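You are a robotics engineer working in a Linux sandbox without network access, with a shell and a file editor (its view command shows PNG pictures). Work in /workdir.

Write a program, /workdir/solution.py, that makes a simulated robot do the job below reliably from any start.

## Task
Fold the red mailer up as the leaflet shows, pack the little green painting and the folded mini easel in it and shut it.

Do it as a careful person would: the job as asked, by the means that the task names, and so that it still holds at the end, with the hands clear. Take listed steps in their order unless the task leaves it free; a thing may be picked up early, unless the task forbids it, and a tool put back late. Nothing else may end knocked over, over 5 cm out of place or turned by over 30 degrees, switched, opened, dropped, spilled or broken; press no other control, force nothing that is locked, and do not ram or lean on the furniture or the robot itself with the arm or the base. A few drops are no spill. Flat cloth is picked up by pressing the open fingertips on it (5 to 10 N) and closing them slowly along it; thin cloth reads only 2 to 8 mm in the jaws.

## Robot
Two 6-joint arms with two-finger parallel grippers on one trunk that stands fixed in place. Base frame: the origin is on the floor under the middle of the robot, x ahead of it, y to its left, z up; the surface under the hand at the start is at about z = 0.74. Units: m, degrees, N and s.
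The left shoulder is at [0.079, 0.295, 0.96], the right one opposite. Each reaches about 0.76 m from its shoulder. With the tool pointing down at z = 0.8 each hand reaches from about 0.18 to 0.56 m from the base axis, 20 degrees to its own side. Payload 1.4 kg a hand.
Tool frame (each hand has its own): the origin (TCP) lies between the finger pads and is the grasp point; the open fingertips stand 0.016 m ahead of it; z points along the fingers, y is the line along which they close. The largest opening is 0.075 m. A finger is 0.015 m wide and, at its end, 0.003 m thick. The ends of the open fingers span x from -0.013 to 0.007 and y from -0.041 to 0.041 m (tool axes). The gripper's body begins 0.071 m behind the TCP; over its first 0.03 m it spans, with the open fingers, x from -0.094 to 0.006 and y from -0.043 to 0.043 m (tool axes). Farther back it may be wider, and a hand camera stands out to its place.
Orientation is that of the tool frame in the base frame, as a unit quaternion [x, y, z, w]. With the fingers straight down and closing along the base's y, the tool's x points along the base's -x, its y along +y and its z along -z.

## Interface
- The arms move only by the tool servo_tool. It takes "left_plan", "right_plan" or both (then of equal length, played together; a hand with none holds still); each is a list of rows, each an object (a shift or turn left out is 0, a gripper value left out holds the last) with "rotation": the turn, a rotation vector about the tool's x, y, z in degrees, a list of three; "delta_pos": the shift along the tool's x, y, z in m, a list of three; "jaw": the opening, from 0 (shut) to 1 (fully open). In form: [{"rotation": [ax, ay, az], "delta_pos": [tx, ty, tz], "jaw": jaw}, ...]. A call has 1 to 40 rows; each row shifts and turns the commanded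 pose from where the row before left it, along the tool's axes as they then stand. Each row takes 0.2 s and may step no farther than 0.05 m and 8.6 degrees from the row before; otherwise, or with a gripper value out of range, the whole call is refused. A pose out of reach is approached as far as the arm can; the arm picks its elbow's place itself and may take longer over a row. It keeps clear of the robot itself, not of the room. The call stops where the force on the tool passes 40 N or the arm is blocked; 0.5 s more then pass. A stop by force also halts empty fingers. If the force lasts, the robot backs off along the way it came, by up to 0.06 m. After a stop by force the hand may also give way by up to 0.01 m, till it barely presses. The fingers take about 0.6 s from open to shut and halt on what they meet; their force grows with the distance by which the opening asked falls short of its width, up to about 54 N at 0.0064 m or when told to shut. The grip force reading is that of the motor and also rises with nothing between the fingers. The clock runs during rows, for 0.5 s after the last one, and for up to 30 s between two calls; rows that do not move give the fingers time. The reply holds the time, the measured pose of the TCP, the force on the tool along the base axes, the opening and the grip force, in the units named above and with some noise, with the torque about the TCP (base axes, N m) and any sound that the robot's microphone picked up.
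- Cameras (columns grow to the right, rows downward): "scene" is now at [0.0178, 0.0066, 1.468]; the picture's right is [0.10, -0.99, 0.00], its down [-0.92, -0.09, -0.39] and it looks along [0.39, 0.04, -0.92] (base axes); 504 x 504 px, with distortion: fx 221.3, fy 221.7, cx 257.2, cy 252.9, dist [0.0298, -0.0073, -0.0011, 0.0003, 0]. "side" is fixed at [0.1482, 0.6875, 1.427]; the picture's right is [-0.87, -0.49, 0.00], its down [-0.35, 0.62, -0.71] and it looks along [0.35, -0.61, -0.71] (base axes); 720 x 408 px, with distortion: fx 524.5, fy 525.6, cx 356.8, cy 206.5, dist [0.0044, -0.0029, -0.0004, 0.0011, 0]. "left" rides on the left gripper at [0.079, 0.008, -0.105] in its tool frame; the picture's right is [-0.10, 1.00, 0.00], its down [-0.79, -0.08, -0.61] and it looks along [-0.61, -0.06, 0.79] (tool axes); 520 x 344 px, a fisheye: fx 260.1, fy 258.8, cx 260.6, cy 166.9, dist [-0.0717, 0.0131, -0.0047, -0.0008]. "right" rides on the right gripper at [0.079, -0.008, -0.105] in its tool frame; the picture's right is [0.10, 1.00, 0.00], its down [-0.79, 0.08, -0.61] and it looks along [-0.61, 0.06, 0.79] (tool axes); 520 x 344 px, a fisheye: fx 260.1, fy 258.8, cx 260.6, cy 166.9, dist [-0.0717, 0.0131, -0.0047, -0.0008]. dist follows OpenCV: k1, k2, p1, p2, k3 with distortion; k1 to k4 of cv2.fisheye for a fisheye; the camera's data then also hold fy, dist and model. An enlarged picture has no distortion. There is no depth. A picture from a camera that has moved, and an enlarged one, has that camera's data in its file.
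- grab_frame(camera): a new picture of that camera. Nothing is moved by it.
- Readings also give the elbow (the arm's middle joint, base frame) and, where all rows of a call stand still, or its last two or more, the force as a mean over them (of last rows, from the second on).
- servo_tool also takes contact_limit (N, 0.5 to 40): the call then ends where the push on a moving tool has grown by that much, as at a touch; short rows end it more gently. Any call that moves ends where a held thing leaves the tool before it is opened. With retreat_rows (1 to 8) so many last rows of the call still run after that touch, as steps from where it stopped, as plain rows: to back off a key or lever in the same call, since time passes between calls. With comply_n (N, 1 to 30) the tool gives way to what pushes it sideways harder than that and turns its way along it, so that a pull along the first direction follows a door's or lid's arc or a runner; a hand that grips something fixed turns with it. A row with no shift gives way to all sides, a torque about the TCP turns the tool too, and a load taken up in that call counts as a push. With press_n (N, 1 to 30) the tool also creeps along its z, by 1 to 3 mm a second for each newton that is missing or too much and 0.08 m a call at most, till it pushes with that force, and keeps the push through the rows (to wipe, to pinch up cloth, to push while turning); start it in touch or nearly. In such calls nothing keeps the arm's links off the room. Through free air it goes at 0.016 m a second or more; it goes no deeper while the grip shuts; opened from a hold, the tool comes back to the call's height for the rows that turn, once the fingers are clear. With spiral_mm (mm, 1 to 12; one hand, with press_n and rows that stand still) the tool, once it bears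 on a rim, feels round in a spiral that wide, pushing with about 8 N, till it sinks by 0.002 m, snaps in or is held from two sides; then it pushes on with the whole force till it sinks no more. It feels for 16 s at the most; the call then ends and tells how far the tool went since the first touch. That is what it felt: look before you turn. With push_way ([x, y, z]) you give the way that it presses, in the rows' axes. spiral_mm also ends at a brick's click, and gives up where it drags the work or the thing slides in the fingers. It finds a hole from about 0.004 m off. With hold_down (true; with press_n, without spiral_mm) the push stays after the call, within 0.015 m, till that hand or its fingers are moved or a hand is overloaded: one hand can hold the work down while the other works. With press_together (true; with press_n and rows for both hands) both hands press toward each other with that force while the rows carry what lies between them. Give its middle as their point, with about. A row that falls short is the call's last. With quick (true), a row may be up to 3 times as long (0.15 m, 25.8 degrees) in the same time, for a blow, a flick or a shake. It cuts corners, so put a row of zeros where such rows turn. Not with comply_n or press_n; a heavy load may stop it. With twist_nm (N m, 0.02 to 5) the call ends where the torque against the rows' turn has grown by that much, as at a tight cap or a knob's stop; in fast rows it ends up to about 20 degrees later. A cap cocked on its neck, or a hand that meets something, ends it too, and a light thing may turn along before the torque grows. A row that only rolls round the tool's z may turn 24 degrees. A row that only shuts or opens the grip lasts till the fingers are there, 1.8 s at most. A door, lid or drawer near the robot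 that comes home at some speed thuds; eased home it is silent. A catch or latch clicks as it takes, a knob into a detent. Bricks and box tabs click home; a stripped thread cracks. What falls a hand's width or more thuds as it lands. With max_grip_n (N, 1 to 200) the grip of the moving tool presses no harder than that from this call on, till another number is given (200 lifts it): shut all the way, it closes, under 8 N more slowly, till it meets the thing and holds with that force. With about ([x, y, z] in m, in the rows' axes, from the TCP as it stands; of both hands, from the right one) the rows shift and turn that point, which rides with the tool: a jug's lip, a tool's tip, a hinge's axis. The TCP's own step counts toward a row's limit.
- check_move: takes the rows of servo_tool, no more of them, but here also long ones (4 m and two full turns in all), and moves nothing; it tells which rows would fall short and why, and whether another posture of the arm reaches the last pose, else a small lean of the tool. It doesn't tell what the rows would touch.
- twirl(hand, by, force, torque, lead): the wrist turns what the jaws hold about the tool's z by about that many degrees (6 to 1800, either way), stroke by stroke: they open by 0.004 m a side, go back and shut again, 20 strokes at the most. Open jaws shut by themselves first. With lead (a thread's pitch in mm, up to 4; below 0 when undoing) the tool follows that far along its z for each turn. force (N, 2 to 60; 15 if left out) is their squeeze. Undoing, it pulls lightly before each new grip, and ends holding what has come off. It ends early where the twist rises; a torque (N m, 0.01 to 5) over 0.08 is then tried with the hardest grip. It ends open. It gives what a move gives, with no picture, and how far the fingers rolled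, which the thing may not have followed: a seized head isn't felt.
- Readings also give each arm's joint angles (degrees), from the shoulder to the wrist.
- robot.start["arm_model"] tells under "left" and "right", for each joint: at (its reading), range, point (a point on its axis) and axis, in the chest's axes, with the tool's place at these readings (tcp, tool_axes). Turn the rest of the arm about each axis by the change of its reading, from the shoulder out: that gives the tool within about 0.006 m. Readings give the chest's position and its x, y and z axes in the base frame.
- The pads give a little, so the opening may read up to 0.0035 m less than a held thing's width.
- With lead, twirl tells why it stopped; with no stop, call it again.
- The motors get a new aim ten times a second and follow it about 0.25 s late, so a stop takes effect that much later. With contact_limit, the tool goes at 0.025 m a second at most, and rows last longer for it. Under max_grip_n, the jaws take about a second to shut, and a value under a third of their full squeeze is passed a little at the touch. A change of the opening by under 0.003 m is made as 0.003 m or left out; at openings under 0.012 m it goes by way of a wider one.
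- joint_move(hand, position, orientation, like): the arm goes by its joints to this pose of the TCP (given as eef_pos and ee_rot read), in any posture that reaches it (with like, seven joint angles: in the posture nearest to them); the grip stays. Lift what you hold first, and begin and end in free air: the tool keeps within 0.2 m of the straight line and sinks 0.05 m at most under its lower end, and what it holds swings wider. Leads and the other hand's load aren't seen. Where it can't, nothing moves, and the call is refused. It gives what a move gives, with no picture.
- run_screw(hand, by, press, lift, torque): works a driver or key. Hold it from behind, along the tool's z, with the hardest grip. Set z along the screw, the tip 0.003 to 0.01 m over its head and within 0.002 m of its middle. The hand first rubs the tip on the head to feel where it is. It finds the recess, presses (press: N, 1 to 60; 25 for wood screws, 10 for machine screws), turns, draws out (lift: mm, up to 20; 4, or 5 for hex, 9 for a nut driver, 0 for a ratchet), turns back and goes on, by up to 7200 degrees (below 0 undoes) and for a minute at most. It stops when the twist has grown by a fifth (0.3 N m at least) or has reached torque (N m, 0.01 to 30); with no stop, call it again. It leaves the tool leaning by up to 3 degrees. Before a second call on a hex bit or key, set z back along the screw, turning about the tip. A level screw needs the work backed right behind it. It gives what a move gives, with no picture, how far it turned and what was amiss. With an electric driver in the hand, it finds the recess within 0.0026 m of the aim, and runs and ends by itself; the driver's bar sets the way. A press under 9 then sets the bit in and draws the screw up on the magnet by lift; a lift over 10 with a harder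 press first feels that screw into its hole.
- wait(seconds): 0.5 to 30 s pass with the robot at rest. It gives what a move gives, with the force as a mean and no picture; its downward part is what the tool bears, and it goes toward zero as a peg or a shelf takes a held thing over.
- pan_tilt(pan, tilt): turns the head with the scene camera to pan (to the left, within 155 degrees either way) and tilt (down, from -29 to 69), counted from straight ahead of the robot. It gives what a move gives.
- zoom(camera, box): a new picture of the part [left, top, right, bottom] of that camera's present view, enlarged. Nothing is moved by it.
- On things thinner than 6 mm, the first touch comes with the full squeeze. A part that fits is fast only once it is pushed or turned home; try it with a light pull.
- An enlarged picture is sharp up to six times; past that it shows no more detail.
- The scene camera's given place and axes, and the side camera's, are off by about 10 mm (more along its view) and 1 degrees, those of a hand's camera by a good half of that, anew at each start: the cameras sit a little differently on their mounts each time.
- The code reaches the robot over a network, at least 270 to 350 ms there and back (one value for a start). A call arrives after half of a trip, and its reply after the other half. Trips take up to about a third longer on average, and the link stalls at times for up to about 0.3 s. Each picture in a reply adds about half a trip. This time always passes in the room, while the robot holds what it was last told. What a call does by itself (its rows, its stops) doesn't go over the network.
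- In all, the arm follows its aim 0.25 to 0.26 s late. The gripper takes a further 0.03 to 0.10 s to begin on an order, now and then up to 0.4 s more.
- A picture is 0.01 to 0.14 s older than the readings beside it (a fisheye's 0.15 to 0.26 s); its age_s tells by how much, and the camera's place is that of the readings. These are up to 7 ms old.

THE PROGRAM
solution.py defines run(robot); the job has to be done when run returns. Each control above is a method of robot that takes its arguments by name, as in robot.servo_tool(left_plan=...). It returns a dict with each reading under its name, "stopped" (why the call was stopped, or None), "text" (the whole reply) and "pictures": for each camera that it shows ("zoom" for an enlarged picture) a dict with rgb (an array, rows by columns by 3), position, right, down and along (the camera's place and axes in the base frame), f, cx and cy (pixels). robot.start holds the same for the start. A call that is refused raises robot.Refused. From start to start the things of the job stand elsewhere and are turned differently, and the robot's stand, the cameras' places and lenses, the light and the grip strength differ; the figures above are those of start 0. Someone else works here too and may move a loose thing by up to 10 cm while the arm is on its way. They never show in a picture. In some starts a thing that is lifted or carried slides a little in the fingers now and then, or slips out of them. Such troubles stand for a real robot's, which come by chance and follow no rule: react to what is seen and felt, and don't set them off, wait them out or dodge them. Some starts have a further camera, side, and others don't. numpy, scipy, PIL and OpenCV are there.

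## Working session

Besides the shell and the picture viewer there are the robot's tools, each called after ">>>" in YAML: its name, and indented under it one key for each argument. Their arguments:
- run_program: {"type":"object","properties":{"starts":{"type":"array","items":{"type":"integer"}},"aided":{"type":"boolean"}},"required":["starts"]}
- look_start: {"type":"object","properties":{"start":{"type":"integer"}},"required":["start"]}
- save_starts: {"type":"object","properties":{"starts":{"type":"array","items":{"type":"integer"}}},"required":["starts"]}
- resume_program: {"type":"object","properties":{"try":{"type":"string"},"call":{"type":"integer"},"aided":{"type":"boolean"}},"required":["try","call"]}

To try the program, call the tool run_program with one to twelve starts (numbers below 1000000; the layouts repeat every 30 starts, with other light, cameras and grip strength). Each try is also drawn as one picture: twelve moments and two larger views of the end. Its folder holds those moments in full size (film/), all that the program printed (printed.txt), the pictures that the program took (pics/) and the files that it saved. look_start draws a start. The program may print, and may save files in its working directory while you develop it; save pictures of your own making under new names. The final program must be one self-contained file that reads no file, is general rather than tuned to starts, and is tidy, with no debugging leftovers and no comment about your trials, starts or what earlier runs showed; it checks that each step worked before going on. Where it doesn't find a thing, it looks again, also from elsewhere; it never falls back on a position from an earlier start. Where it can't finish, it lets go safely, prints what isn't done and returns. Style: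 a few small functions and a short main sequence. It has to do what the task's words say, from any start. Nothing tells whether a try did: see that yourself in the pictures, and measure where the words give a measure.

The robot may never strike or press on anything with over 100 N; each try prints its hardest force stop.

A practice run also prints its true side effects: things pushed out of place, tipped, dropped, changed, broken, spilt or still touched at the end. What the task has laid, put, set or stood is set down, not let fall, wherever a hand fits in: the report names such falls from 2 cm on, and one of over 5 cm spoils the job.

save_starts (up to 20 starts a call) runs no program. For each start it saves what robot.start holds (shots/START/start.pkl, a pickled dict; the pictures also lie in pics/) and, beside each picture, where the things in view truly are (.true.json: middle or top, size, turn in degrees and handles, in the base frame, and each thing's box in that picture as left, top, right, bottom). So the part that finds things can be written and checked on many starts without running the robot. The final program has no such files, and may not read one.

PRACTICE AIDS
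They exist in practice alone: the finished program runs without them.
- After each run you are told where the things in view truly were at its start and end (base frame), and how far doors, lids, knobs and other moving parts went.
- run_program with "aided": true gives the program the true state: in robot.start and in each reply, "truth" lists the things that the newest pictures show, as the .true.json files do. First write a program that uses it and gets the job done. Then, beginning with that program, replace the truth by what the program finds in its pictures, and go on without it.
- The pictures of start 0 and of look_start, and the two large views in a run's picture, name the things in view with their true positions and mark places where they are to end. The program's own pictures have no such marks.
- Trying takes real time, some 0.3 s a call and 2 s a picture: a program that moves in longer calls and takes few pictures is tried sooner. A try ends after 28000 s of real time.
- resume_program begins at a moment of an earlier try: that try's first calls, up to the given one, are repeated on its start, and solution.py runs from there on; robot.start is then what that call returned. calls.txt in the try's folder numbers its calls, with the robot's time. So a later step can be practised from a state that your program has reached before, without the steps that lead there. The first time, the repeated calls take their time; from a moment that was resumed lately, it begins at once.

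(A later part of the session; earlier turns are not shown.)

View /workdir/tmp/a.png

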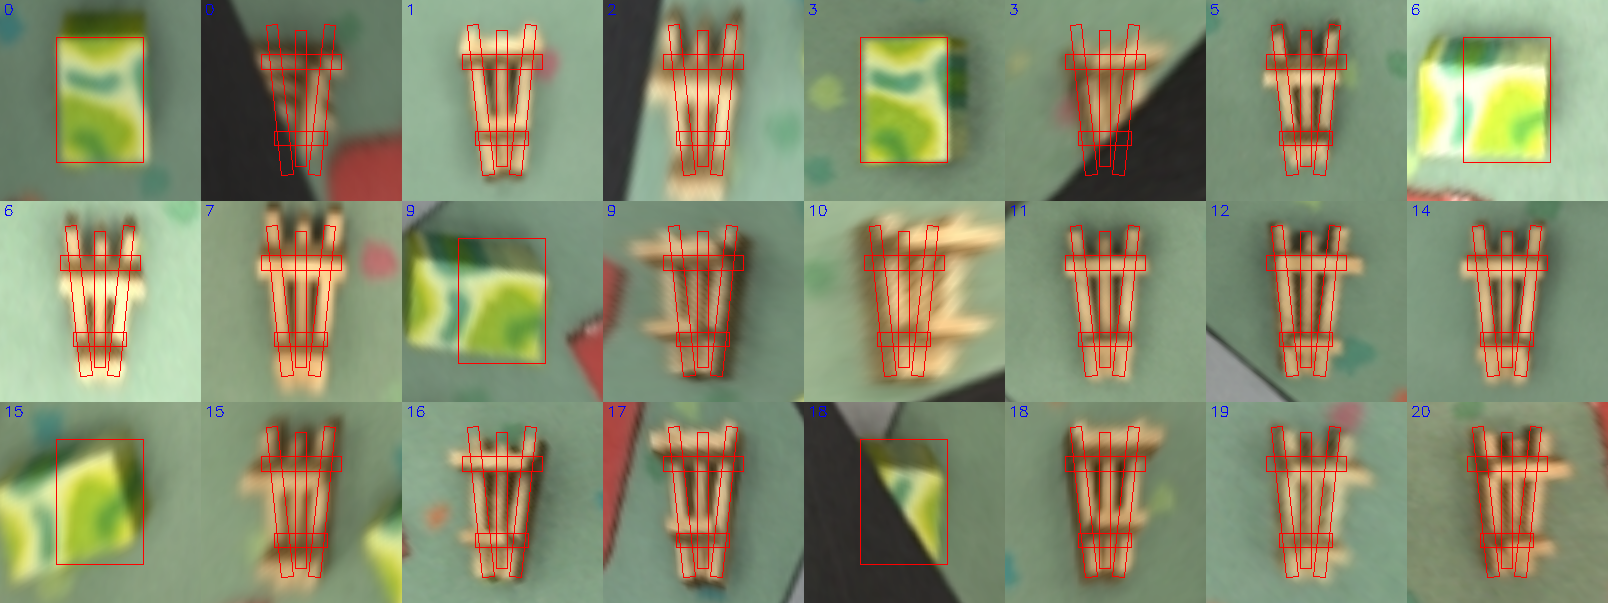

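```bash
cd /workdir && ls && ls src dev tmp | head -120 && wc -l src/*.py dev/*.py
```

```text
an1.py
an2.py
an3.py
an4.py
an5.py
an6.py
dev
geo.py
last
mk
mk2
mont.py
pics
px
pz
runs
shots
solution.py
src
st
start0
summ.py
sv
tmp
dev:
an_probe.py
an_probe2.py
an_probe3.py
base.py
cal0.py
chor.py
chor0.py
chor_054.py
e1.py
e2.py
e3.py
e4.py
e5.py
e6.py
e7.py
e8.py
e9.py
f1.py
f2.py
harness.py
kin.py
log.py
mock.py
mont.py
rig0.py
rig1.py
sim.py
t1.py
v.py
vis0.py

src:
a_geo.py
b_arm.py
c_model.py
d_rig.py
e_cam.py
f_track.py
g_items.py

tmp:
a.png
k.py
k2.py
m0.png
m1.png
p.py
probe.pkl
r.py
s2_126.0_0.337.pkl
s2_159.9_0.3368.pkl
s2_163.0_0.3363.pkl
s2_193.2_0.3272.pkl
s2_199.6_0.3369.pkl
s2_221.8_0.3258.pkl
s2_228.4_0.3374.pkl
s2_259.5_0.3385.pkl
s2_290.6_0.3342.pkl
s2_317.0_0.342.pkl
s2_327.0_0.3414.pkl
s2_340.2_0.3278.pkl
s2_340.5_0.3297.pkl
s2_356.2_0.325.pkl
s2_356.2_0.3278.pkl
s2_356.2_0.3279.pkl
s2_369.2_0.3436.pkl
s2_369.2_0.3441.pkl
s2_381.5_0.367.pkl
s2_381.5_0.3676.pkl
s2_389.4_0.3741.pkl
s2_389.6_0.3731.pkl
s2_392.5_0.3728.pkl
s2_398.1_0.372.pkl
s2_398.6_0.3414.pkl
s2_407.1_0.3705.pkl
s2_407.6_0.3721.pkl
s2_408.7_0.3418.pkl
s2_416.5_0.3692.pkl
s2_419.9_0.3723.pkl
s2_423.5_0.3674.pkl
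s2_430.4_0.3728.pkl
s2_433.2_0.3675.pkl
s2_445.3_0.3678.pkl
s2_448.5_0.368.pkl
s2_453.4_0.3676.pkl
s2_477.9_0.3677.pkl
s2_483.2_0.3677.pkl
s2_493.3_0.3447.pkl
s2_496.8_0.3008.pkl
s2_499.7_0.3009.pkl
s2_511.4_0.3009.pkl
s2_514.4_0.3009.pkl
s2_532.2_0.4384.pkl
s2_535.1_0.3785.pkl
s2_539.1_0.4377.pkl
s2_553.3_0.4395.pkl
s2_557.1_0.3945.pkl
s2_560.7_0.412.pkl
s2_576.7_0.4347.pkl
s2_586.5_0.3483.pkl
s2_598.3_0.3675.pkl
s2_598.3_0.3739.pkl
s2_598.5_0.3646.pkl
s2_600.3_0.3578.pkl
s2_600.8_0.3617.pkl
s2_605.5_0.3679.pkl
s2_605.5_0.3738.pkl
s2_605.6_0.3647.pkl
s2_607.6_0.3576.pkl
s2_608.0_0.3615.pkl
s2_636.2_0.352.pkl
s2_644.0_0.3685.pkl
s2_644.5_0.3727.pkl
s2_646.6_0.3613.pkl
s2_655.0_0.3488.pkl
s2_655.6_0.3454.pkl
s2_657.5_0.3517.pkl
s2_660.8_0.3519.pkl
s2_669.2_0.3588.pkl
    78 src/a_geo.py
   134 src/b_arm.py
    60 src/c_model.py
    84 src/d_rig.py
    43 src/e_cam.py
   178 src/f_track.py
    57 src/g_items.py
    31 dev/an_probe.py
    34 dev/an_probe2.py
    33 dev/an_probe3.py
    75 dev/base.py
    26 dev/cal0.py
   178 dev/chor.py
    55 dev/chor0.py
   178 dev/chor_054.py
    25 dev/e1.py
    30 dev/e2.py
    29 dev/e3.py
    29 dev/e4.py
    24 dev/e5.py
    26 dev/e6.py
    33 dev/e7.py
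    31 dev/e8.py
    22 dev/e9.py
     5 dev/f1.py
    20 dev/f2.py
    56 dev/harness.py
    27 dev/kin.py
     8 dev/log.py
    11 dev/mock.py
    13 dev/mont.py
    34 dev/rig0.py
    81 dev/rig1.py
   145 dev/sim.py
     3 dev/t1.py
    23 dev/v.py
    40 dev/vis0.py
  1959 total
```

```bash
cd /workdir && cat src/a_geo.py src/b_arm.py src/c_model.py
```

```text
"""Fold the red mailer, pack the painting and the easel in it and shut it.

Lengths are in millimetres and angles in degrees. The mailer's own frame has its origin
under the middle of its base: u runs to its right wall, v to its lid and z up. Hand
motions are written for the right hand in that frame and mirrored for the left one.
"""
from dataclasses import dataclass, replace

import cv2
import numpy as np
from scipy.optimize import least_squares
from scipy.spatial import ConvexHull
from scipy.spatial.transform import Rotation

UP = np.array([0.0, 0.0, 1.0])


class Failed(Exception):
    """A step could not be done."""


# ---------------------------------------------------------------- geometry

def unit(v):
    v = np.asarray(v, float)
    return v / np.linalg.norm(v, axis=-1, keepdims=True).clip(1e-12)


def cos(a):
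    return np.cos(np.radians(a))


def sin(a):
    return np.sin(np.radians(a))


def wrap(a, period=360):
    return (a + period / 2) % period - period / 2


def spin(w):
    """Rotation matrix of a rotation vector in degrees."""
    return cv2.Rodrigues(np.radians(np.asarray(w, float)))[0]


def unspin(R):
    return Rotation.from_matrix(R).as_rotvec(degrees=True)


def pose(R=np.eye(3), p=(0, 0, 0)):
    T = np.eye(4)
    T[:3, :3], T[:3, 3] = R, p
    return T


def planar(x, y, yaw, z=0.0):
    return pose(spin(UP * yaw), (x, y, z))


def inverse(T):
    return pose(T[:3, :3].T, -T[:3, :3].T @ T[:3, 3])


def apply(T, points):
    return np.asarray(points, float) @ T[:3, :3].T + T[:3, 3]


def axes(z, x):
    """Right-handed axes with this z, and x as near to the given one as it can be."""
    z, x = unit(z), np.asarray(x, float)
    x = unit(x - z * (x @ z))
    return np.stack([x, np.cross(z, x), z], 1)




def yaw_of(T):
    return np.degrees(np.arctan2(T[1, 0], T[0, 0]))
# ---------------------------------------------------------------- arms

JOINTS = [0, 1, 3, 4, 5, 6]
STIFFNESS = np.radians([450e3, 330e3, 330e3, 20e3, 18e3, 10e3])    # N mm per degree
FRICTION_LAG = np.array([0.0, 0.25, 0.25, 0.5, 0.5, 0.8])
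TIP = np.array([0.0, 0.0, 16.0])
FULL_GAP = 75.0


@dataclass
class Goal:
    """A place for the point between the fingertips, with the force that it is to exert."""
    at: np.ndarray
    R: np.ndarray
    push: np.ndarray
    gap: float

    def moved(self, T):
        return Goal(apply(T, self.at), T[:3, :3] @ self.R, T[:3, :3] @ self.push, self.gap)

    def raised(self, by):
        return replace(self, at=self.at + UP * by, push=np.zeros(3))

    def toward(self, other, t):
        R = self.R @ spin(t * unspin(self.R.T @ other.R))
        return Goal(self.at + t * (other.at - self.at), R, self.push + t * (other.push - self.push),
                    self.gap + t * (other.gap - self.gap))


def goal(at, z=(0, 0, -1), x=(0, -1, 0), push=(0, 0, 0), gap=0.0, point=(0, 0, 0)):
    """Fingers along z, camera toward x, and `point` (tool axes, from the tips) at `at`."""
    R = axes(z, x)
    return Goal(np.asarray(at, float) - R @ np.asarray(point, float), R, np.asarray(push, float), gap)


class Arm:
    """Kinematics of one arm, and what is known of the errors in its readings."""

    def __init__(self, name, start):
        model = start["arm_model"][name]
        chest = pose(np.array(start["chest axes"]).T, np.array(start["chest position"]) * 1000)
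        self.name, self.side = name, 1 if name == "right" else -1
        self.zero = np.array(model["at"])[JOINTS]
        self.limits = np.array(model["range"])[JOINTS].T
        self.points = apply(chest, np.array(model["point"])[JOINTS] * 1000)
        self.axes = unit(np.array(model["axis"])[JOINTS]) @ chest[:3, :3].T
        tool = Rotation.from_matrix(np.array(model["tool_axes"]).T).as_matrix()
        self.tool = chest @ pose(tool, np.array(model["tcp"]) * 1000)
        self.offsets, self.shift, self.lag = np.zeros(6), np.zeros(3), np.zeros(6)
        self.read(start)
        self.anchor()

    def chain(self, q):
        """Tool pose, joint axes and joint points at the joint angles q."""
        R, p, joint_axes, joint_points = np.eye(3), np.zeros(3), [], []
        for axis, point, angle in zip(self.axes, self.points, q - self.zero):
            joint_axes.append(R @ axis)
            joint_points.append(R @ point + p)
            turn = spin(axis * angle)
            p, R = p + R @ (point - turn @ point), R @ turn
        return pose(R, p) @ self.tool, np.array(joint_axes), np.array(joint_points)

    def solve(self, target, q):
        """Joint angles for a tool pose, from the guess q, and whether they reach it."""
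        for _ in range(40):
            T, joint_axes, joint_points = self.chain(q)
            miss = np.r_[target[:3, 3] - T[:3, 3], 3 * unspin(target[:3, :3] @ T[:3, :3].T)]
            if np.abs(miss).max() < 0.03:
                break
            J = np.vstack([np.radians(np.cross(joint_axes, T[:3, 3] - joint_points)).T, 3 * joint_axes.T])
            step = np.linalg.solve(J.T @ J + 0.003 * np.eye(6), J.T @ miss)
            q = np.clip(q + step * min(1, 20 / np.abs(step).max()), *self.limits)
        return q, np.linalg.norm(miss) < 1

    def posture(self, g, guess=(0, 40, 100, 45, 90, 0)):
        """True joint angles that put the fingers at a goal in the base frame."""
        return self.solve(pose(g.R, g.at - g.R @ TIP - self.shift), np.array(guess, float))

    def read(self, reply):
        R = Rotation.from_quat(reply[self.name + "_ee_rot"]).as_matrix()
        self.reading = pose(R, np.array(reply[self.name + "_eef_pos"]) * 1000)
        self.q = self.solve(self.reading, np.array(reply[self.name + "_joint angles"])[JOINTS])[0]
        self.gap = reply[self.name + "_finger_gap"] * 1000
        self.force = np.array(reply[self.name + "_force"])

    def true_pose(self, q=None):
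        return pose(p=self.shift) @ self.chain((self.q if q is None else q) + self.offsets)[0]

    def anchor(self):
        """Take the measured pose as the commanded one, as the robot does after a stop."""
        T = self.true_pose()
        self.command, self.aimed, self.adrift = self.reading, self.q + self.offsets, True
        self.goal = Goal(apply(T, TIP), T[:3, :3], np.zeros(3), min(max(self.gap, 0), FULL_GAP))

    def row(self, g):
        """The servo row to a nearby goal, allowing for the joints' give and friction."""
        q, reached = self.posture(g, self.aimed)
        if not reached:
            raise Failed(f"the {self.name} hand cannot reach {g.at.round()}")
        T, joint_axes, joint_points = self.chain(q)
        torque = np.cross(joint_axes, apply(T, TIP) - joint_points) @ g.push
        self.lag = np.clip(self.lag + 2 * (q - self.aimed), -FRICTION_LAG, FRICTION_LAG)
        sent = np.clip(q + torque / STIFFNESS + self.lag - self.offsets, self.limits[0] + 0.5, self.limits[1] - 0.5)
        command = self.chain(sent)[0]
        step = inverse(self.command) @ command
        self.command, self.aimed, self.goal = command, q, g
        return {"delta_pos": (step[:3, 3] / 1000).tolist(), "rotation": unspin(step[:3, :3]).tolist(),
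                "jaw": float(np.clip(g.gap / FULL_GAP, 0, 1))}

    def detour(self, first, last):
        """Goals from one to another through free air, with the wrist turning the way that it can."""
        start = self.posture(first, self.aimed)[0]
        end = self.posture(last)[0]
        goals = []
        for t in np.linspace(0, 1, 9)[1:-1]:
            q = start + t * (end - start)
            T = pose(p=self.shift) @ self.chain(q)[0]
            g = replace(first.toward(last, t), R=T[:3, :3])
            T = pose(p=self.shift) @ self.chain(np.clip(self.posture(g, q)[0], *(self.limits + [[2], [-2]])))[0]
            goals.append(replace(g, at=apply(T, TIP), R=T[:3, :3]))
        return goals + [last]

    def path(self, goals, pace):
        """Goals no farther apart than `pace` along straight lines through the given ones."""
        path, last = [], self.goal
        for g in goals:
            turn = np.linalg.norm(unspin(last.R.T @ g.R))
            length = np.linalg.norm(g.at - last.at) + 1.5 * np.linalg.norm(g.push - last.push)
            n = int(max(length / pace, turn / min(5.5, pace / 2), abs(g.gap - last.gap) / min(20, 2 * pace))) + 1
            path += [last.toward(g, (i + 1) / n) for i in range(n)]
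            last = g
        return path


# ---------------------------------------------------------------- the mailer

CARD = 2.8
BLANK_MIDDLE = np.array([0.0, 48.0, 0.0])


@dataclass
class Panel:
    """A flat part of the blank: its outline, and the crease that joins it to its parent."""
    parent: str
    pivot: tuple
    outward: tuple
    outline: np.ndarray


def blank_panels():
    def both_halves(half):
        half = np.array(half, float)
        return np.vstack([half, half[::-1] * [-1, 1]])

    ear = np.array([(85, 59.5), (134, 59.5), (137, 63), (137, 98), (112, 112), (85, 113.5)])
    wing = np.array([(77.5, 117), (92, 122), (106, 134), (117, 148), (127, 165), (127, 201), (77.5, 218)])
    flap = [(72.5, 225), (72.5, 256), (70.8, 264.4), (66.1, 271.6), (58.9, 276.3), (50.5, 278)]
    panels = {
        "base": Panel("", (0, 0), (0, 0), both_halves([(88.2, -56.5), (88.2, 56.5)])),
        "front": Panel("base", (0, -56.5), (0, -1), both_halves([(4, -105.8), (9, -110), (10.5, -115.5), (85, -115.5), (85, -56.5)])),
        "back": Panel("base", (0, 56.5), (0, 1), both_halves([(85, 56.5), (85, 115.7)])),
        "lid": Panel("back", (0, 115.7), (0, 1), both_halves([(77.5, 115.7), (77.5, 225)])),
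        "flap": Panel("lid", (0, 225), (0, 1), both_halves(flap)),
    }
    for side, s in (("right", 1), ("left", -1)):
        for name, parent, crease, outline in (
                ("front ear", "front", 85, ear[::-1] * [1, -1]),
                ("back ear", "back", 85, ear),
                ("wing", "lid", 77.5, wing),
                ("outer", "base", 88.2, [(88.2, -57.3), (147.2, -57.3), (147.2, 57.3), (88.2, 57.3)]),
                ("top", side + " outer", 147.2, [(147.2, -53.5), (154, -53.5), (154, 53.5), (147.2, 53.5)]),
                ("inner", side + " top", 154, [(154, -53.5), (210.5, -50.5), (210.5, 50.5), (154, 53.5)])):
            panels[f"{side} {name}"] = Panel(parent, (s * crease, 0), (s, 0), (np.array(outline) * [s, 1])[::s])
    return panels


PANELS = blank_panels()
CREASES = list(PANELS)[1:]


def hinged(pivot, outward, angle):
    R, pivot = spin(np.array([outward[1], -outward[0], 0]) * angle), np.array([*pivot, CARD / 2])
    return pose(R, pivot - R @ pivot)


def folded(angles):
    """For each panel, the transform from the flat blank to its place at these crease angles.

    The angle of the base tells how far the whole has rocked over onto its back wall."""
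    places = {"base": hinged(PANELS["back"].pivot, (0, -1), angles.get("base", 0))}
    for name in CREASES:
        panel = PANELS[name]
        places[name] = places[panel.parent] @ hinged(panel.pivot, panel.outward, angles[name])
    return places
```

```bash
cd /workdir && cat src/d_rig.py src/e_cam.py src/f_track.py
```

```text
# ---------------------------------------------------------------- moving

def mirrored(g, side):
    flip = np.array([side, 1, 1])
    return Goal(g.at * flip, g.R * flip[:, None] * [1, side, 1], g.push * flip, g.gap)


class Rig:
    """The robot, and what is known of the mailer: its frame `box` and its crease angles."""

    def __init__(self, robot):
        self.robot = robot
        self.right, self.left = self.arms = [Arm(name, robot.start) for name in ("right", "left")]
        self.box, self.angles = np.eye(4), dict.fromkeys(CREASES, 0.0)
        self.heard = ""

    def other(self, arm):
        return self.left if arm is self.right else self.right

    def take(self, reply):
        for arm in self.arms:
            arm.read(reply)
        self.heard += reply["text"]
        return reply

    def play(self, plans, pace, rest=0, **options):
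        """Take the arms through their goals (base frame) together."""
        paths = {arm: arm.path(goals, pace) for arm, goals in plans.items()}
        length = max(map(len, paths.values())) + rest
        for first in range(0, length, 40):
            before = {arm: vars(arm).copy() for arm in paths}
            try:
                rows = {arm.name + "_plan": [arm.row(path[min(i, len(path) - 1)])
                                             for i in range(first, min(first + 40, length))]
                        for arm, path in paths.items()}
                reply = self.take(self.robot.servo_tool(**rows, **options))
            except (Failed, self.robot.Refused) as error:
                for arm, state in before.items():
                    vars(arm).update(state)
                raise Failed(str(error)) from error
            if reply["stopped"] or "out of reach" in reply["text"]:
                for arm in self.arms if reply["stopped"] else paths:
                    arm.anchor()
                raise Failed(reply["stopped"] or "a move fell short")

    def grip(self, arm, gap, force=200):
        """Move the jaws alone, and return the opening that they come to."""
        self.take(self.robot.servo_tool(**{arm.name + "_plan": [{"jaw": gap / FULL_GAP}]}, max_grip_n=force))
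        arm.goal = replace(arm.goal, gap=gap)
        return arm.gap

    def placed(self, arm, goals):
        return [mirrored(g, arm.side).moved(self.box) for g in goals]

    def go(self, arm, *goals, pace=10, **options):
        return self.play({arm: self.placed(arm, goals)}, pace, **options)

    def both(self, plans, pace=10, **options):
        return self.play({arm: self.placed(arm, goals) for arm, goals in plans.items()}, pace, **options)

    def travel(self, ends):
        """Take the arms through free air to these goals."""
        self.play({arm: arm.detour(arm.goal, self.placed(arm, [g])[0]) for arm, g in ends.items()}, 40)
        for arm in ends:
            if arm.adrift:
                self.reset(arm)

    def reset(self, arm):
        """Send the commanded pose outright, since rows only say how it changes."""
        self.take(self.robot.joint_move(
            hand=arm.name, position=(arm.command[:3, 3] / 1000).tolist(), like=np.insert(arm.q, 2, 0).tolist(),
            orientation=Rotation.from_matrix(arm.command[:3, :3]).as_quat().tolist()))
        arm.adrift = False

    def aim(self, arm):
        """The arm's present goal, in the terms that `go` takes."""
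        return mirrored(arm.goal.moved(inverse(self.box)), arm.side)

    def tip(self, arm, point=(0, 0, 0)):
        """Where the fingertips are measured to be, in the terms that `go` takes."""
        point = TIP + np.multiply(point, [1, arm.side, 1])
        return apply(inverse(self.box) @ arm.true_pose(), point) * [arm.side, 1, 1]




# ---------------------------------------------------------------- pictures

TABLE = 740.0


class View:
    """A picture, with the lens and the pose of the camera that took it."""

    def __init__(self, picture, correction=np.eye(4)):
        self.lens, self.rgb = picture, picture["rgb"].astype(np.float32)
        R = Rotation.from_matrix(np.array([picture[k] for k in ("right", "down", "along")]).T).as_matrix()
        self.pose = correction @ pose(R, np.array(picture["position"]) * 1000)

    def pixels(self, points, camera=None):
        local = apply(inverse(self.pose if camera is None else camera), points)
        x, y = np.moveaxis(local[..., :2] / local[..., 2:].clip(1), -1, 0)
        r2, k = x * x + y * y + 1e-12, self.lens.get("dist", [0] * 5)
        if self.lens.get("model") == "fisheye":
            angle = np.arctan(np.sqrt(r2))
            gain = angle * np.polyval([*k[::-1], 1], angle ** 2) / np.sqrt(r2)
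        else:
            gain = np.polyval([k[1], k[0], 1], r2.clip(0, 3))
        f = self.lens["f"]
        return np.stack([x * gain * f + self.lens["cx"], y * gain * self.lens.get("fy", f) + self.lens["cy"]], -1)

    def colours(self, pixels):
        """The colours at an array of pixels; black outside the picture."""
        return cv2.remap(self.rgb, pixels.astype(np.float32), None, cv2.INTER_LINEAR)

    def plan(self, grid):
        return self.colours(self.pixels(grid))


def level_grid(centre, half, step, height=0.0):
    """Points of a level square: rows along the base's x, columns along its y."""
    x, y = np.mgrid[-half:half + step:step, -half:half + step:step]
    return np.stack([x + centre[0], y + centre[1], 0 * x + TABLE + height], -1)


def redness(rgb):
    return (rgb[..., 0] - rgb[..., 1]) / (rgb[..., 0] + rgb[..., 1] + 10)


# ---------------------------------------------------------------- seeing the mailer

def panel_sides(panel):
    return zip(panel.outline, np.roll(panel.outline, -1, 0))


def rim_samples():
    """Points along all panels' outlines: panel number, place, outward normal, whether cut."""
    rows = []
    for number, (name, panel) in enumerate(PANELS.items()):
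        creases = [PANELS[n] for n in CREASES if name in (n, PANELS[n].parent)]
        for a, b in panel_sides(panel):
            along = unit(b - a)
            outward = np.array([along[1], -along[0]])
            cut = all(np.abs((np.array([a, b]) - c.pivot) @ c.outward).max() > 0.1 for c in creases)
            rows += [(number, (*(a + s * along + outward * (not cut)), CARD / 2), (*outward, 0), cut)
                     for s in np.arange(3, np.linalg.norm(b - a) - 2.5, 4)]
    return [np.array(column) for column in zip(*rows)]


def panel_fences():
    """Half-planes that bound each panel, padded to one length."""
    fences = np.tile([0.0, 0.0, -1.0], (len(PANELS), 12, 1))
    for fence, panel in zip(fences, PANELS.values()):
        sides = ConvexHull(panel.outline).equations
        fence[:len(sides)] = sides
    return fences


RIM_PANEL, RIM_AT, RIM_OUTWARD, RIM_CUT = rim_samples()
FENCES = panel_fences()


def panel_poses(box, angles):
    return box @ np.array(list(folded(angles).values()))


def carried(poses, points):
    return np.einsum("nij,nj->ni", poses[:, :3, :3], points) + poses[:, :3, 3]


def first_hit(poses, eye, points, skip):
    """How far short of each point the ray from the eye first meets a panel; -inf for none."""
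    rays, lengths = unit(points - eye), np.linalg.norm(points - eye, axis=1)
    short = np.full(len(points), -np.inf)
    for number, (T, fence) in enumerate(zip(poses, FENCES)):
        origin, heading = apply(inverse(T), eye), rays @ T[:3, :3]
        distance = -origin[2] / (heading[:, 2] + 1e-9)
        crossing = origin[:2] + distance[:, None] * heading[:, :2]
        hit = (crossing @ fence[:, :2].T + fence[:, 2] < 0).all(1) & (skip != number) & (distance > 0)
        short[hit] = np.maximum(short, lengths - distance)[hit]
    return short


def find_edges(view, poses, reach):
    """Match the rim points at which red should end with such edges, `reach` pixels around.

    Gives a function from panel poses and camera pose to the misses, and the number sought."""
    eye, T = view.pose[:3, 3], poses[RIM_PANEL]
    sight, outward = unit(eye - carried(T, RIM_AT)), carried(T, RIM_OUTWARD) - T[:, :3, 3]
    facing = np.sum(sight * T[:, :3, 2], 1)
    local = RIM_AT + np.sign(facing)[:, None] * UP * CARD / 2
    points = carried(T, local)
    beyond = points + 4 * unit(np.cross(sight, np.cross(outward, T[:, :3, 2]))) * np.sign(facing)[:, None]
    shows = np.isinf(first_hit(poses, eye, beyond, RIM_PANEL)) | RIM_CUT & (np.sum(sight * outward, 1) > 0.45)
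    at = view.pixels(points)
    seen = shows & (first_hit(poses, eye, points, RIM_PANEL) < 1)
    seen &= ((at > 5) & (at < np.array(view.rgb.shape[1::-1]) - 6)).all(1)
    if not seen.any():
        return lambda *_: np.zeros(0), 0
    tangent = unit(view.pixels(points + np.cross(outward, T[:, :3, 2])) - at)
    normal = tangent[:, ::-1] * [1, -1]
    normal *= np.sign(np.sum(normal * (view.pixels(beyond) - at), 1))[:, None]
    offset, found = red_ends(view, at[seen], normal[seen], reach)
    keep = np.flatnonzero(seen)[found]
    edge = at[keep] + normal[keep] * offset[found, None]

    def misses(poses, camera=None):
        return np.sum((view.pixels(carried(poses[RIM_PANEL[keep]], local[keep]), camera) - edge) * normal[keep], 1)

    return misses, seen.sum()


def red_ends(view, at, normal, reach):
    """How far along each normal red gives way to something lighter, and whether it does."""
    steps = np.arange(-reach - 2.5, reach + 2.6, 0.5)
    rgb = view.colours(at[:, None] + normal[:, None] * steps[:, None])
    red, rows = redness(rgb), np.arange(len(at))[:, None]
    fall = (red[:, 2:-8] - red[:, 8:-2]) * (red[:, :-10] > 0.25) * (rgb[:, 8:-2, 1] > 1.1 * rgb[:, 2:-8, 1])
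    best = np.argmax(fall * (1 - 0.4 * np.abs(steps[5:-5]) / reach), 1)[:, None]
    window = best + np.arange(11)
    slope = np.clip(-np.diff((rgb[..., 0] - rgb[..., 1])[rows, window]), 1e-3, None) ** 2
    return np.sum(slope * (steps[window[:, 1:]] - 0.25), 1) / slope.sum(1), fall[rows, best][:, 0] > 0.13


def nudge(x):
    return pose(spin(x[3:6]), x[:3])


def support(view, box, angles, within=1.5):
    """How many rim points are seen where they should be, and how many were sought."""
    poses = panel_poses(box, angles)
    misses, sought = find_edges(view, poses, within + 1)
    return np.sum(1 / (1 + (misses(poses) / within) ** 4)), sought


def fit_camera(view, box, angles):
    """Correct the pose of the view's camera by a mailer whose place is given."""
    poses = panel_poses(box, angles)
    for reach in (24, 16, 8, 4, 2):
        misses = find_edges(view, poses, reach)[0]
        fit = least_squares(lambda x: np.r_[misses(poses, view.pose @ nudge(x)), x[:3] / 30, x[3:] / 5],
                            np.zeros(6), loss="cauchy", f_scale=reach / 4)
        view.pose = view.pose @ nudge(fit.x)


def fit_mailer(view, box, angles, reaches, slack):
    """Refine the box's pose, and the angles that have a slack (in degrees)."""
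    start = box, dict(angles)

    def state(x):
        turned = {name: start[1][name] + change for name, change in zip(slack, x[3:])}
        return start[0] @ planar(*x[:3]), {**start[1], **turned}

    x, spread = np.zeros(3 + len(slack)), np.r_[60, 60, 30, list(slack.values())]
    for reach in reaches:
        misses = find_edges(view, panel_poses(*state(x)), reach)[0]

        def residuals(x):
            miss = misses(panel_poses(*state(x)))
            return np.r_[miss / np.hypot(reach / 3, miss), x / spread]

        x = least_squares(residuals, x, method="lm", ftol=1e-3).x
    return state(x)


def scan_crease(view, box, angles, name, tried):
    """The angle of one crease that the picture bears out best."""
    def merit(angle):
        found, sought = support(view, box, {**angles, name: angle}, 2.5)
        return found - 0.3 * sought

    return max(tried, key=merit)


def best_match(evidence, grid, shape, yaws, rim=0):
    """The score, place and yaw at which polygons, given by shape(yaw), cover the most evidence.

    With a rim (mm), evidence that close around them counts against the place."""
    step, best = grid[1, 0, 0] - grid[0, 0, 0], (-np.inf,)
    for yaw in yaws:
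        polygons = [p[:, 1::-1] / step for p in shape(yaw)]
        half = int(max(np.abs(p).max() for p in polygons) + rim / step) + 2
        mask = np.zeros((2 * half + 1,) * 2, np.float32)
        for p in polygons:
            cv2.fillPoly(mask, [np.int32((p + half) * 16)], 1, shift=4)
        around = cv2.dilate(mask, cv2.getStructuringElement(cv2.MORPH_ELLIPSE, (2 * int(rim / step) + 1,) * 2)) - mask
        score = cv2.filter2D(evidence, -1, (mask - around / 2) / mask.sum(), borderType=cv2.BORDER_CONSTANT)
        if score.max() > best[0]:
            best = score.max(), grid[np.unravel_index(score.argmax(), score.shape)], yaw
    return best


def search_mailer(view, near, angles, yaws):
    """A rough pose for the mailer, from where the picture is red."""
    grid, eye = level_grid(near, 520, 4), view.pose[:3, 3]
    rgb = view.plan(grid)
    evidence = np.where(redness(rgb) > 0.27, 1, np.where(rgb[..., 1] > 90, -1, -0.2)).astype(np.float32)

    def shadow(yaw):
        for T, panel in zip(panel_poses(planar(*near[:2], yaw, TABLE), angles), PANELS.values()):
            rays = apply(T, np.insert(panel.outline, 2, CARD / 2, 1)) - eye
            yield (eye + rays * (TABLE - eye[2]) / rays[:, 2:])[:, :2] - near[:2]

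    score, place, yaw = best_match(evidence, grid, shadow, yaws)
    return planar(*place[:2], yaw, TABLE), score
```

```bash
cd /workdir && cat src/g_items.py dev/harness.py dev/v.py; cat mk2 st sv last
```

```text
# ---------------------------------------------------------------- seeing the table and the goods

def tint(rgb):
    """Logarithms of red over green and of green over blue: a colour cast only shifts them."""
    return -np.diff(np.log(rgb + 8))


def table_tint(view, box):
    """The tint of the green table around the flat blank."""
    rgb = view.plan(level_grid(apply(box, BLANK_MIDDLE), 230, 4))
    tints = tint(rgb[(redness(rgb) < 0.15) & (rgb[..., 1] > 80)])
    return np.median(tints[tints @ [1, -1] <= np.percentile(tints @ [1, -1], 60)], 0)


def ramp(x, none, full):
    return np.clip((x - none) / (full - none), 0, 1)


def lime(red, yellow):
    return ramp(yellow, 0.08, 0.35) * ramp(red, 0.36, 0.26)


def wood(red, yellow):
    return ramp(yellow, 0.02, 0.14) * ramp(red, 0.15, 0.3) * ramp(red, 0.85, 0.65) * ramp(yellow - red, 0.35, 0.15)


def stick(a, b, width):
    side = unit(np.subtract(b, a))[::-1] * [width / 2, -width / 2]
    return np.array([a + side, b + side, b - side, a - side])


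@dataclass
class Item:
    """A thing to pack. Its length lies along its own x; it is gripped across its middle."""
    name: str
    colour: callable
    shape: list
    height: float
    width: float
    berth: float

    def find(self, view, table, centre, half, lifted=0.0, yaws=range(0, 360, 4)):
        """Its pose on the table (or so far above it) within a square, or None."""
        grid = level_grid(centre, half, max(1, half / 150), self.height + lifted)
        rgb = view.plan(grid)
        evidence = self.colour(*np.moveaxis(tint(rgb) - table, -1, 0)) * ramp(rgb[..., 1], 50, 80)
        score, place, yaw = best_match(evidence.astype(np.float32), grid,
                                       lambda yaw: [p @ spin(UP * yaw)[:2, :2].T for p in self.shape], yaws, rim=7)
        self.score = score
        return planar(*place[:2], yaw, TABLE + lifted) if score > 0.33 else None


PAINTING = Item("painting", lime, [stick((-37.5, 0), (37.5, 0), 52)], 15, 52, 27)
EASEL = Item("easel", wood, [stick((-45, 17.5), (45, 8), 7), stick((-45, -17.5), (45, -8), 7), stick((-42, 0), (40, 0), 7),
                             stick((-23, -24), (-23, 24), 9), stick((23, -16), (23, 16), 8)], 9, 32, -30)
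import pickle,glob,os
np.set_printoptions(precision=1,suppress=True,linewidth=200)
TN={'front wall':'front','back wall':'back','lid':'lid','tuck flap':'flap'}
def tname(n):
    n=n[11:];return TN.get(n) or n.replace(' wall top',' top').replace(' wall','').replace('lid wing','wing')
def short(n): return ''.join(w[0] for w in n.split()) if ' ' in n else n
def truth_of(r):
    t=r.get('truth') or []
    if isinstance(t,dict): t=t.get('things',t)
    return {x['name']:x for x in t}
_play=Rig.play
def _p(s,*a,**k):
    n=len(s.heard)
    try: return _play(s,*a,**k)
    finally:
        for l in s.heard[n:].split('\n'):
            if any(w in l.lower() for w in('reach','stopped in','click','thud','sound','heard','crack','left the')): print('   >>',l[:170])
Rig.play=_p
def real(rig): return type(rig.robot).__name__!='Sim'
def zoom_at(rig,cam,at=(0,20,50),r=190):
    p=rig.cams[cam];C=np.array([p['right'],p['down'],p['along']])@(apply(rig.box,at)-np.array(p['position'])*1000)
    c=C[:2]/C[2]*p['f']+[p['cx'],p['cy']];w=r*p['f']/C[2];h=w*(1 if cam=='scene' else .7)
    return rig.robot.zoom(camera=cam,box=[c[0]-w,c[1]-h,c[0]+w,c[1]+h])
def true_state(rig,reply=None):
    if not real(rig):
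        B=rig.robot.body('base');return planar(*B[:2,3],np.degrees(np.arctan2(B[1,0],B[0,0])),740),rig.robot.angles(),0
    T=truth_of(reply or rig.robot.wait(seconds=.5));m=T.get('red mailer')
    return (planar(*np.array(m['centre'][:2])*1000,m['yaw'],740) if m else rig.box),{tname(n):t['now'] for n,t in T.items() if 'now' in t and 'red' in n},m and m['tilt']
def note(rig,tag,cam=None,**k):
    hs=' '.join('%s%s f%s g%.1f'%(a.name[0].upper(),(rig.tip(a)-rig.aim(a).at).round().astype(int),(rig.box[:3,:3].T@a.force*[a.side,1,1]).round().astype(int),a.gap) for a in rig.arms)
    if not real(rig): return rig.robot.note(tag+(' '+hs if tag[-1]=='*' else ''))
    r=None
    for c in (cam or '').split(): r=zoom_at(rig,c,**k) if c in('scene','side') else rig.robot.grab_frame(camera=c)
    B,A,tilt=true_state(rig,r);D=inverse(rig.box)@B
    print(tag,'| box %.0f %.0f y%.0f t%s |'%(*D[:2,3],unspin(D[:3,:3])[2],tilt),' '.join('%s=%.0f'%(short(n),A[n]) for n in CREASES if abs(A.get(n,0))>1.5),'|',hs)
def look(rig):
    B,A,_=true_state(rig,zoom_at(rig,'scene') if real(rig) else None);rig.box=B;rig.angles.update(A)
def save(rig,tag=''):
    if not real(rig): return
    r=rig.robot.wait(seconds=.5)
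    pickle.dump(({k:v for k,v in vars(rig).items() if k not in('robot','left','right','arms')},[dict(vars(a),goal=vars(a.goal)) for a in rig.arms]),open('/workdir/tmp/s2_%s_%s.pkl'%(r['t'],r['right_eef_pos'][0]),'wb'));print('SAVED',tag,r['t'])
def load(robot):
    st=dict(robot.start);s0=pickle.load(open('/workdir/shots/14/start.pkl','rb'))
    class R: start=dict(s0,**st)
    rig=Rig(R);rig.robot=robot
    if not real(rig): look(rig);return rig
    if st['t']==0: rig.cams=st['pictures'];return rig
    f=min(sorted(glob.glob('/workdir/tmp/s[t2]_*.pkl'),key=os.path.getmtime)[::-1],key=lambda f:abs(float(f.split('_')[1])-st['t'])+1000*abs(float(f.split('_')[2][:-4])-st['right_eef_pos'][0]))
    S=pickle.load(open(f,'rb'))
    if 'st_' in f:
        rig.box=pose(S['B'][:3,:3],S['B'][:3,3]*1000);rig.cams={'scene':S['sc'],'side':S['side']}
        for a in rig.arms: a.offsets=np.degrees(S['dq'][a.name]);a.shift=S['db'][a.name]*1000;a.anchor();T=S['cmd'][a.name];a.command=pose(T[:3,:3],T[:3,3]*1000)
    else:
        vars(rig).update(S[0])
        for a,v in zip(rig.arms,S[1]): vars(a).update(v);a.goal=Goal(**a.goal)
    return rig
import pickle,json,glob,sys,time
for f in sorted(glob.glob('/workdir/src/*.py')): exec(compile(open(f).read(),f,'exec'))
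np.set_printoptions(precision=1,suppress=True,linewidth=200)
def shot(k):
    st=pickle.load(open(f'/workdir/shots/{k}/start.pkl','rb'));T={}
    for f in glob.glob(f'/workdir/shots/{k}/pics/*.true.json'):
        t=json.load(open(f));t=t.get('things',t) if isinstance(t,dict) else t
        T.update({x['name']:x for x in t})
    return st,T
def show(ims,cols,out='/workdir/tmp/a.png'):
    ims=[np.clip(i,0,255).astype('u1') for i in ims];ims+=[ims[0]*0]*(-len(ims)%cols)
    cv2.imwrite(out,np.vstack([np.hstack(ims[i:i+cols]) for i in range(0,len(ims),cols)])[...,::-1])
def label(im,t):
    im=np.ascontiguousarray(np.clip(im,0,255).astype('u1'));cv2.putText(im,str(t),(3,14),0,.5,(0,0,255),1);return im
def pic(f):
    d=json.load(open(f[:-4]+'.json'));d=d.get('camera',d) if isinstance(d.get('camera'),dict) else d;d['rgb']=cv2.imread(f)[...,::-1];return d
def overlay(v,box,angles,k=1):
    im=cv2.resize(v.rgb,None,fx=k,fy=k).clip(0,255).astype('u1')
    for T,p in zip(panel_poses(box,angles),PANELS.values()):
        o=np.vstack([np.linspace(a,b,6) for a,b in panel_sides(p)])
        cv2.polylines(im,[np.int32(((v.pixels(apply(T,np.insert(o,2,1.4,1)))+.5)*k-.5)*16)],True,(0,255,255),1,cv2.LINE_AA,4)
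    return im
FLAT=dict.fromkeys(CREASES,0.)
#!/bin/sh
cd /workdir; cat src/a_geo.py src/b_arm.py src/c_model.py src/d_rig.py dev/harness.py dev/chor.py "$@" > solution.py
#!/bin/sh
cd /workdir; echo "def STEPS(L,R): return [$1]" > tmp/steps.py; ./mk2 dev/f1.py tmp/steps.py
#!/bin/sh
d=$(ls -d /workdir/runs/${1}* | tail -1); echo $d; grep SAVED $d/printed.txt | while read a n t; do echo -n "$n:$(grep " $t s wait" $d/calls.txt | cut -d' ' -f1) "; done; echo
#!/bin/sh
# last N [cols] [width]
d=$(ls -d /workdir/runs/* | tail -1); python3 /workdir/dev/mont.py ${2:-3} ${3:-0} $(ls $d/pics/*.png | tail -$1); grep wait $d/calls.txt | tail -4
```

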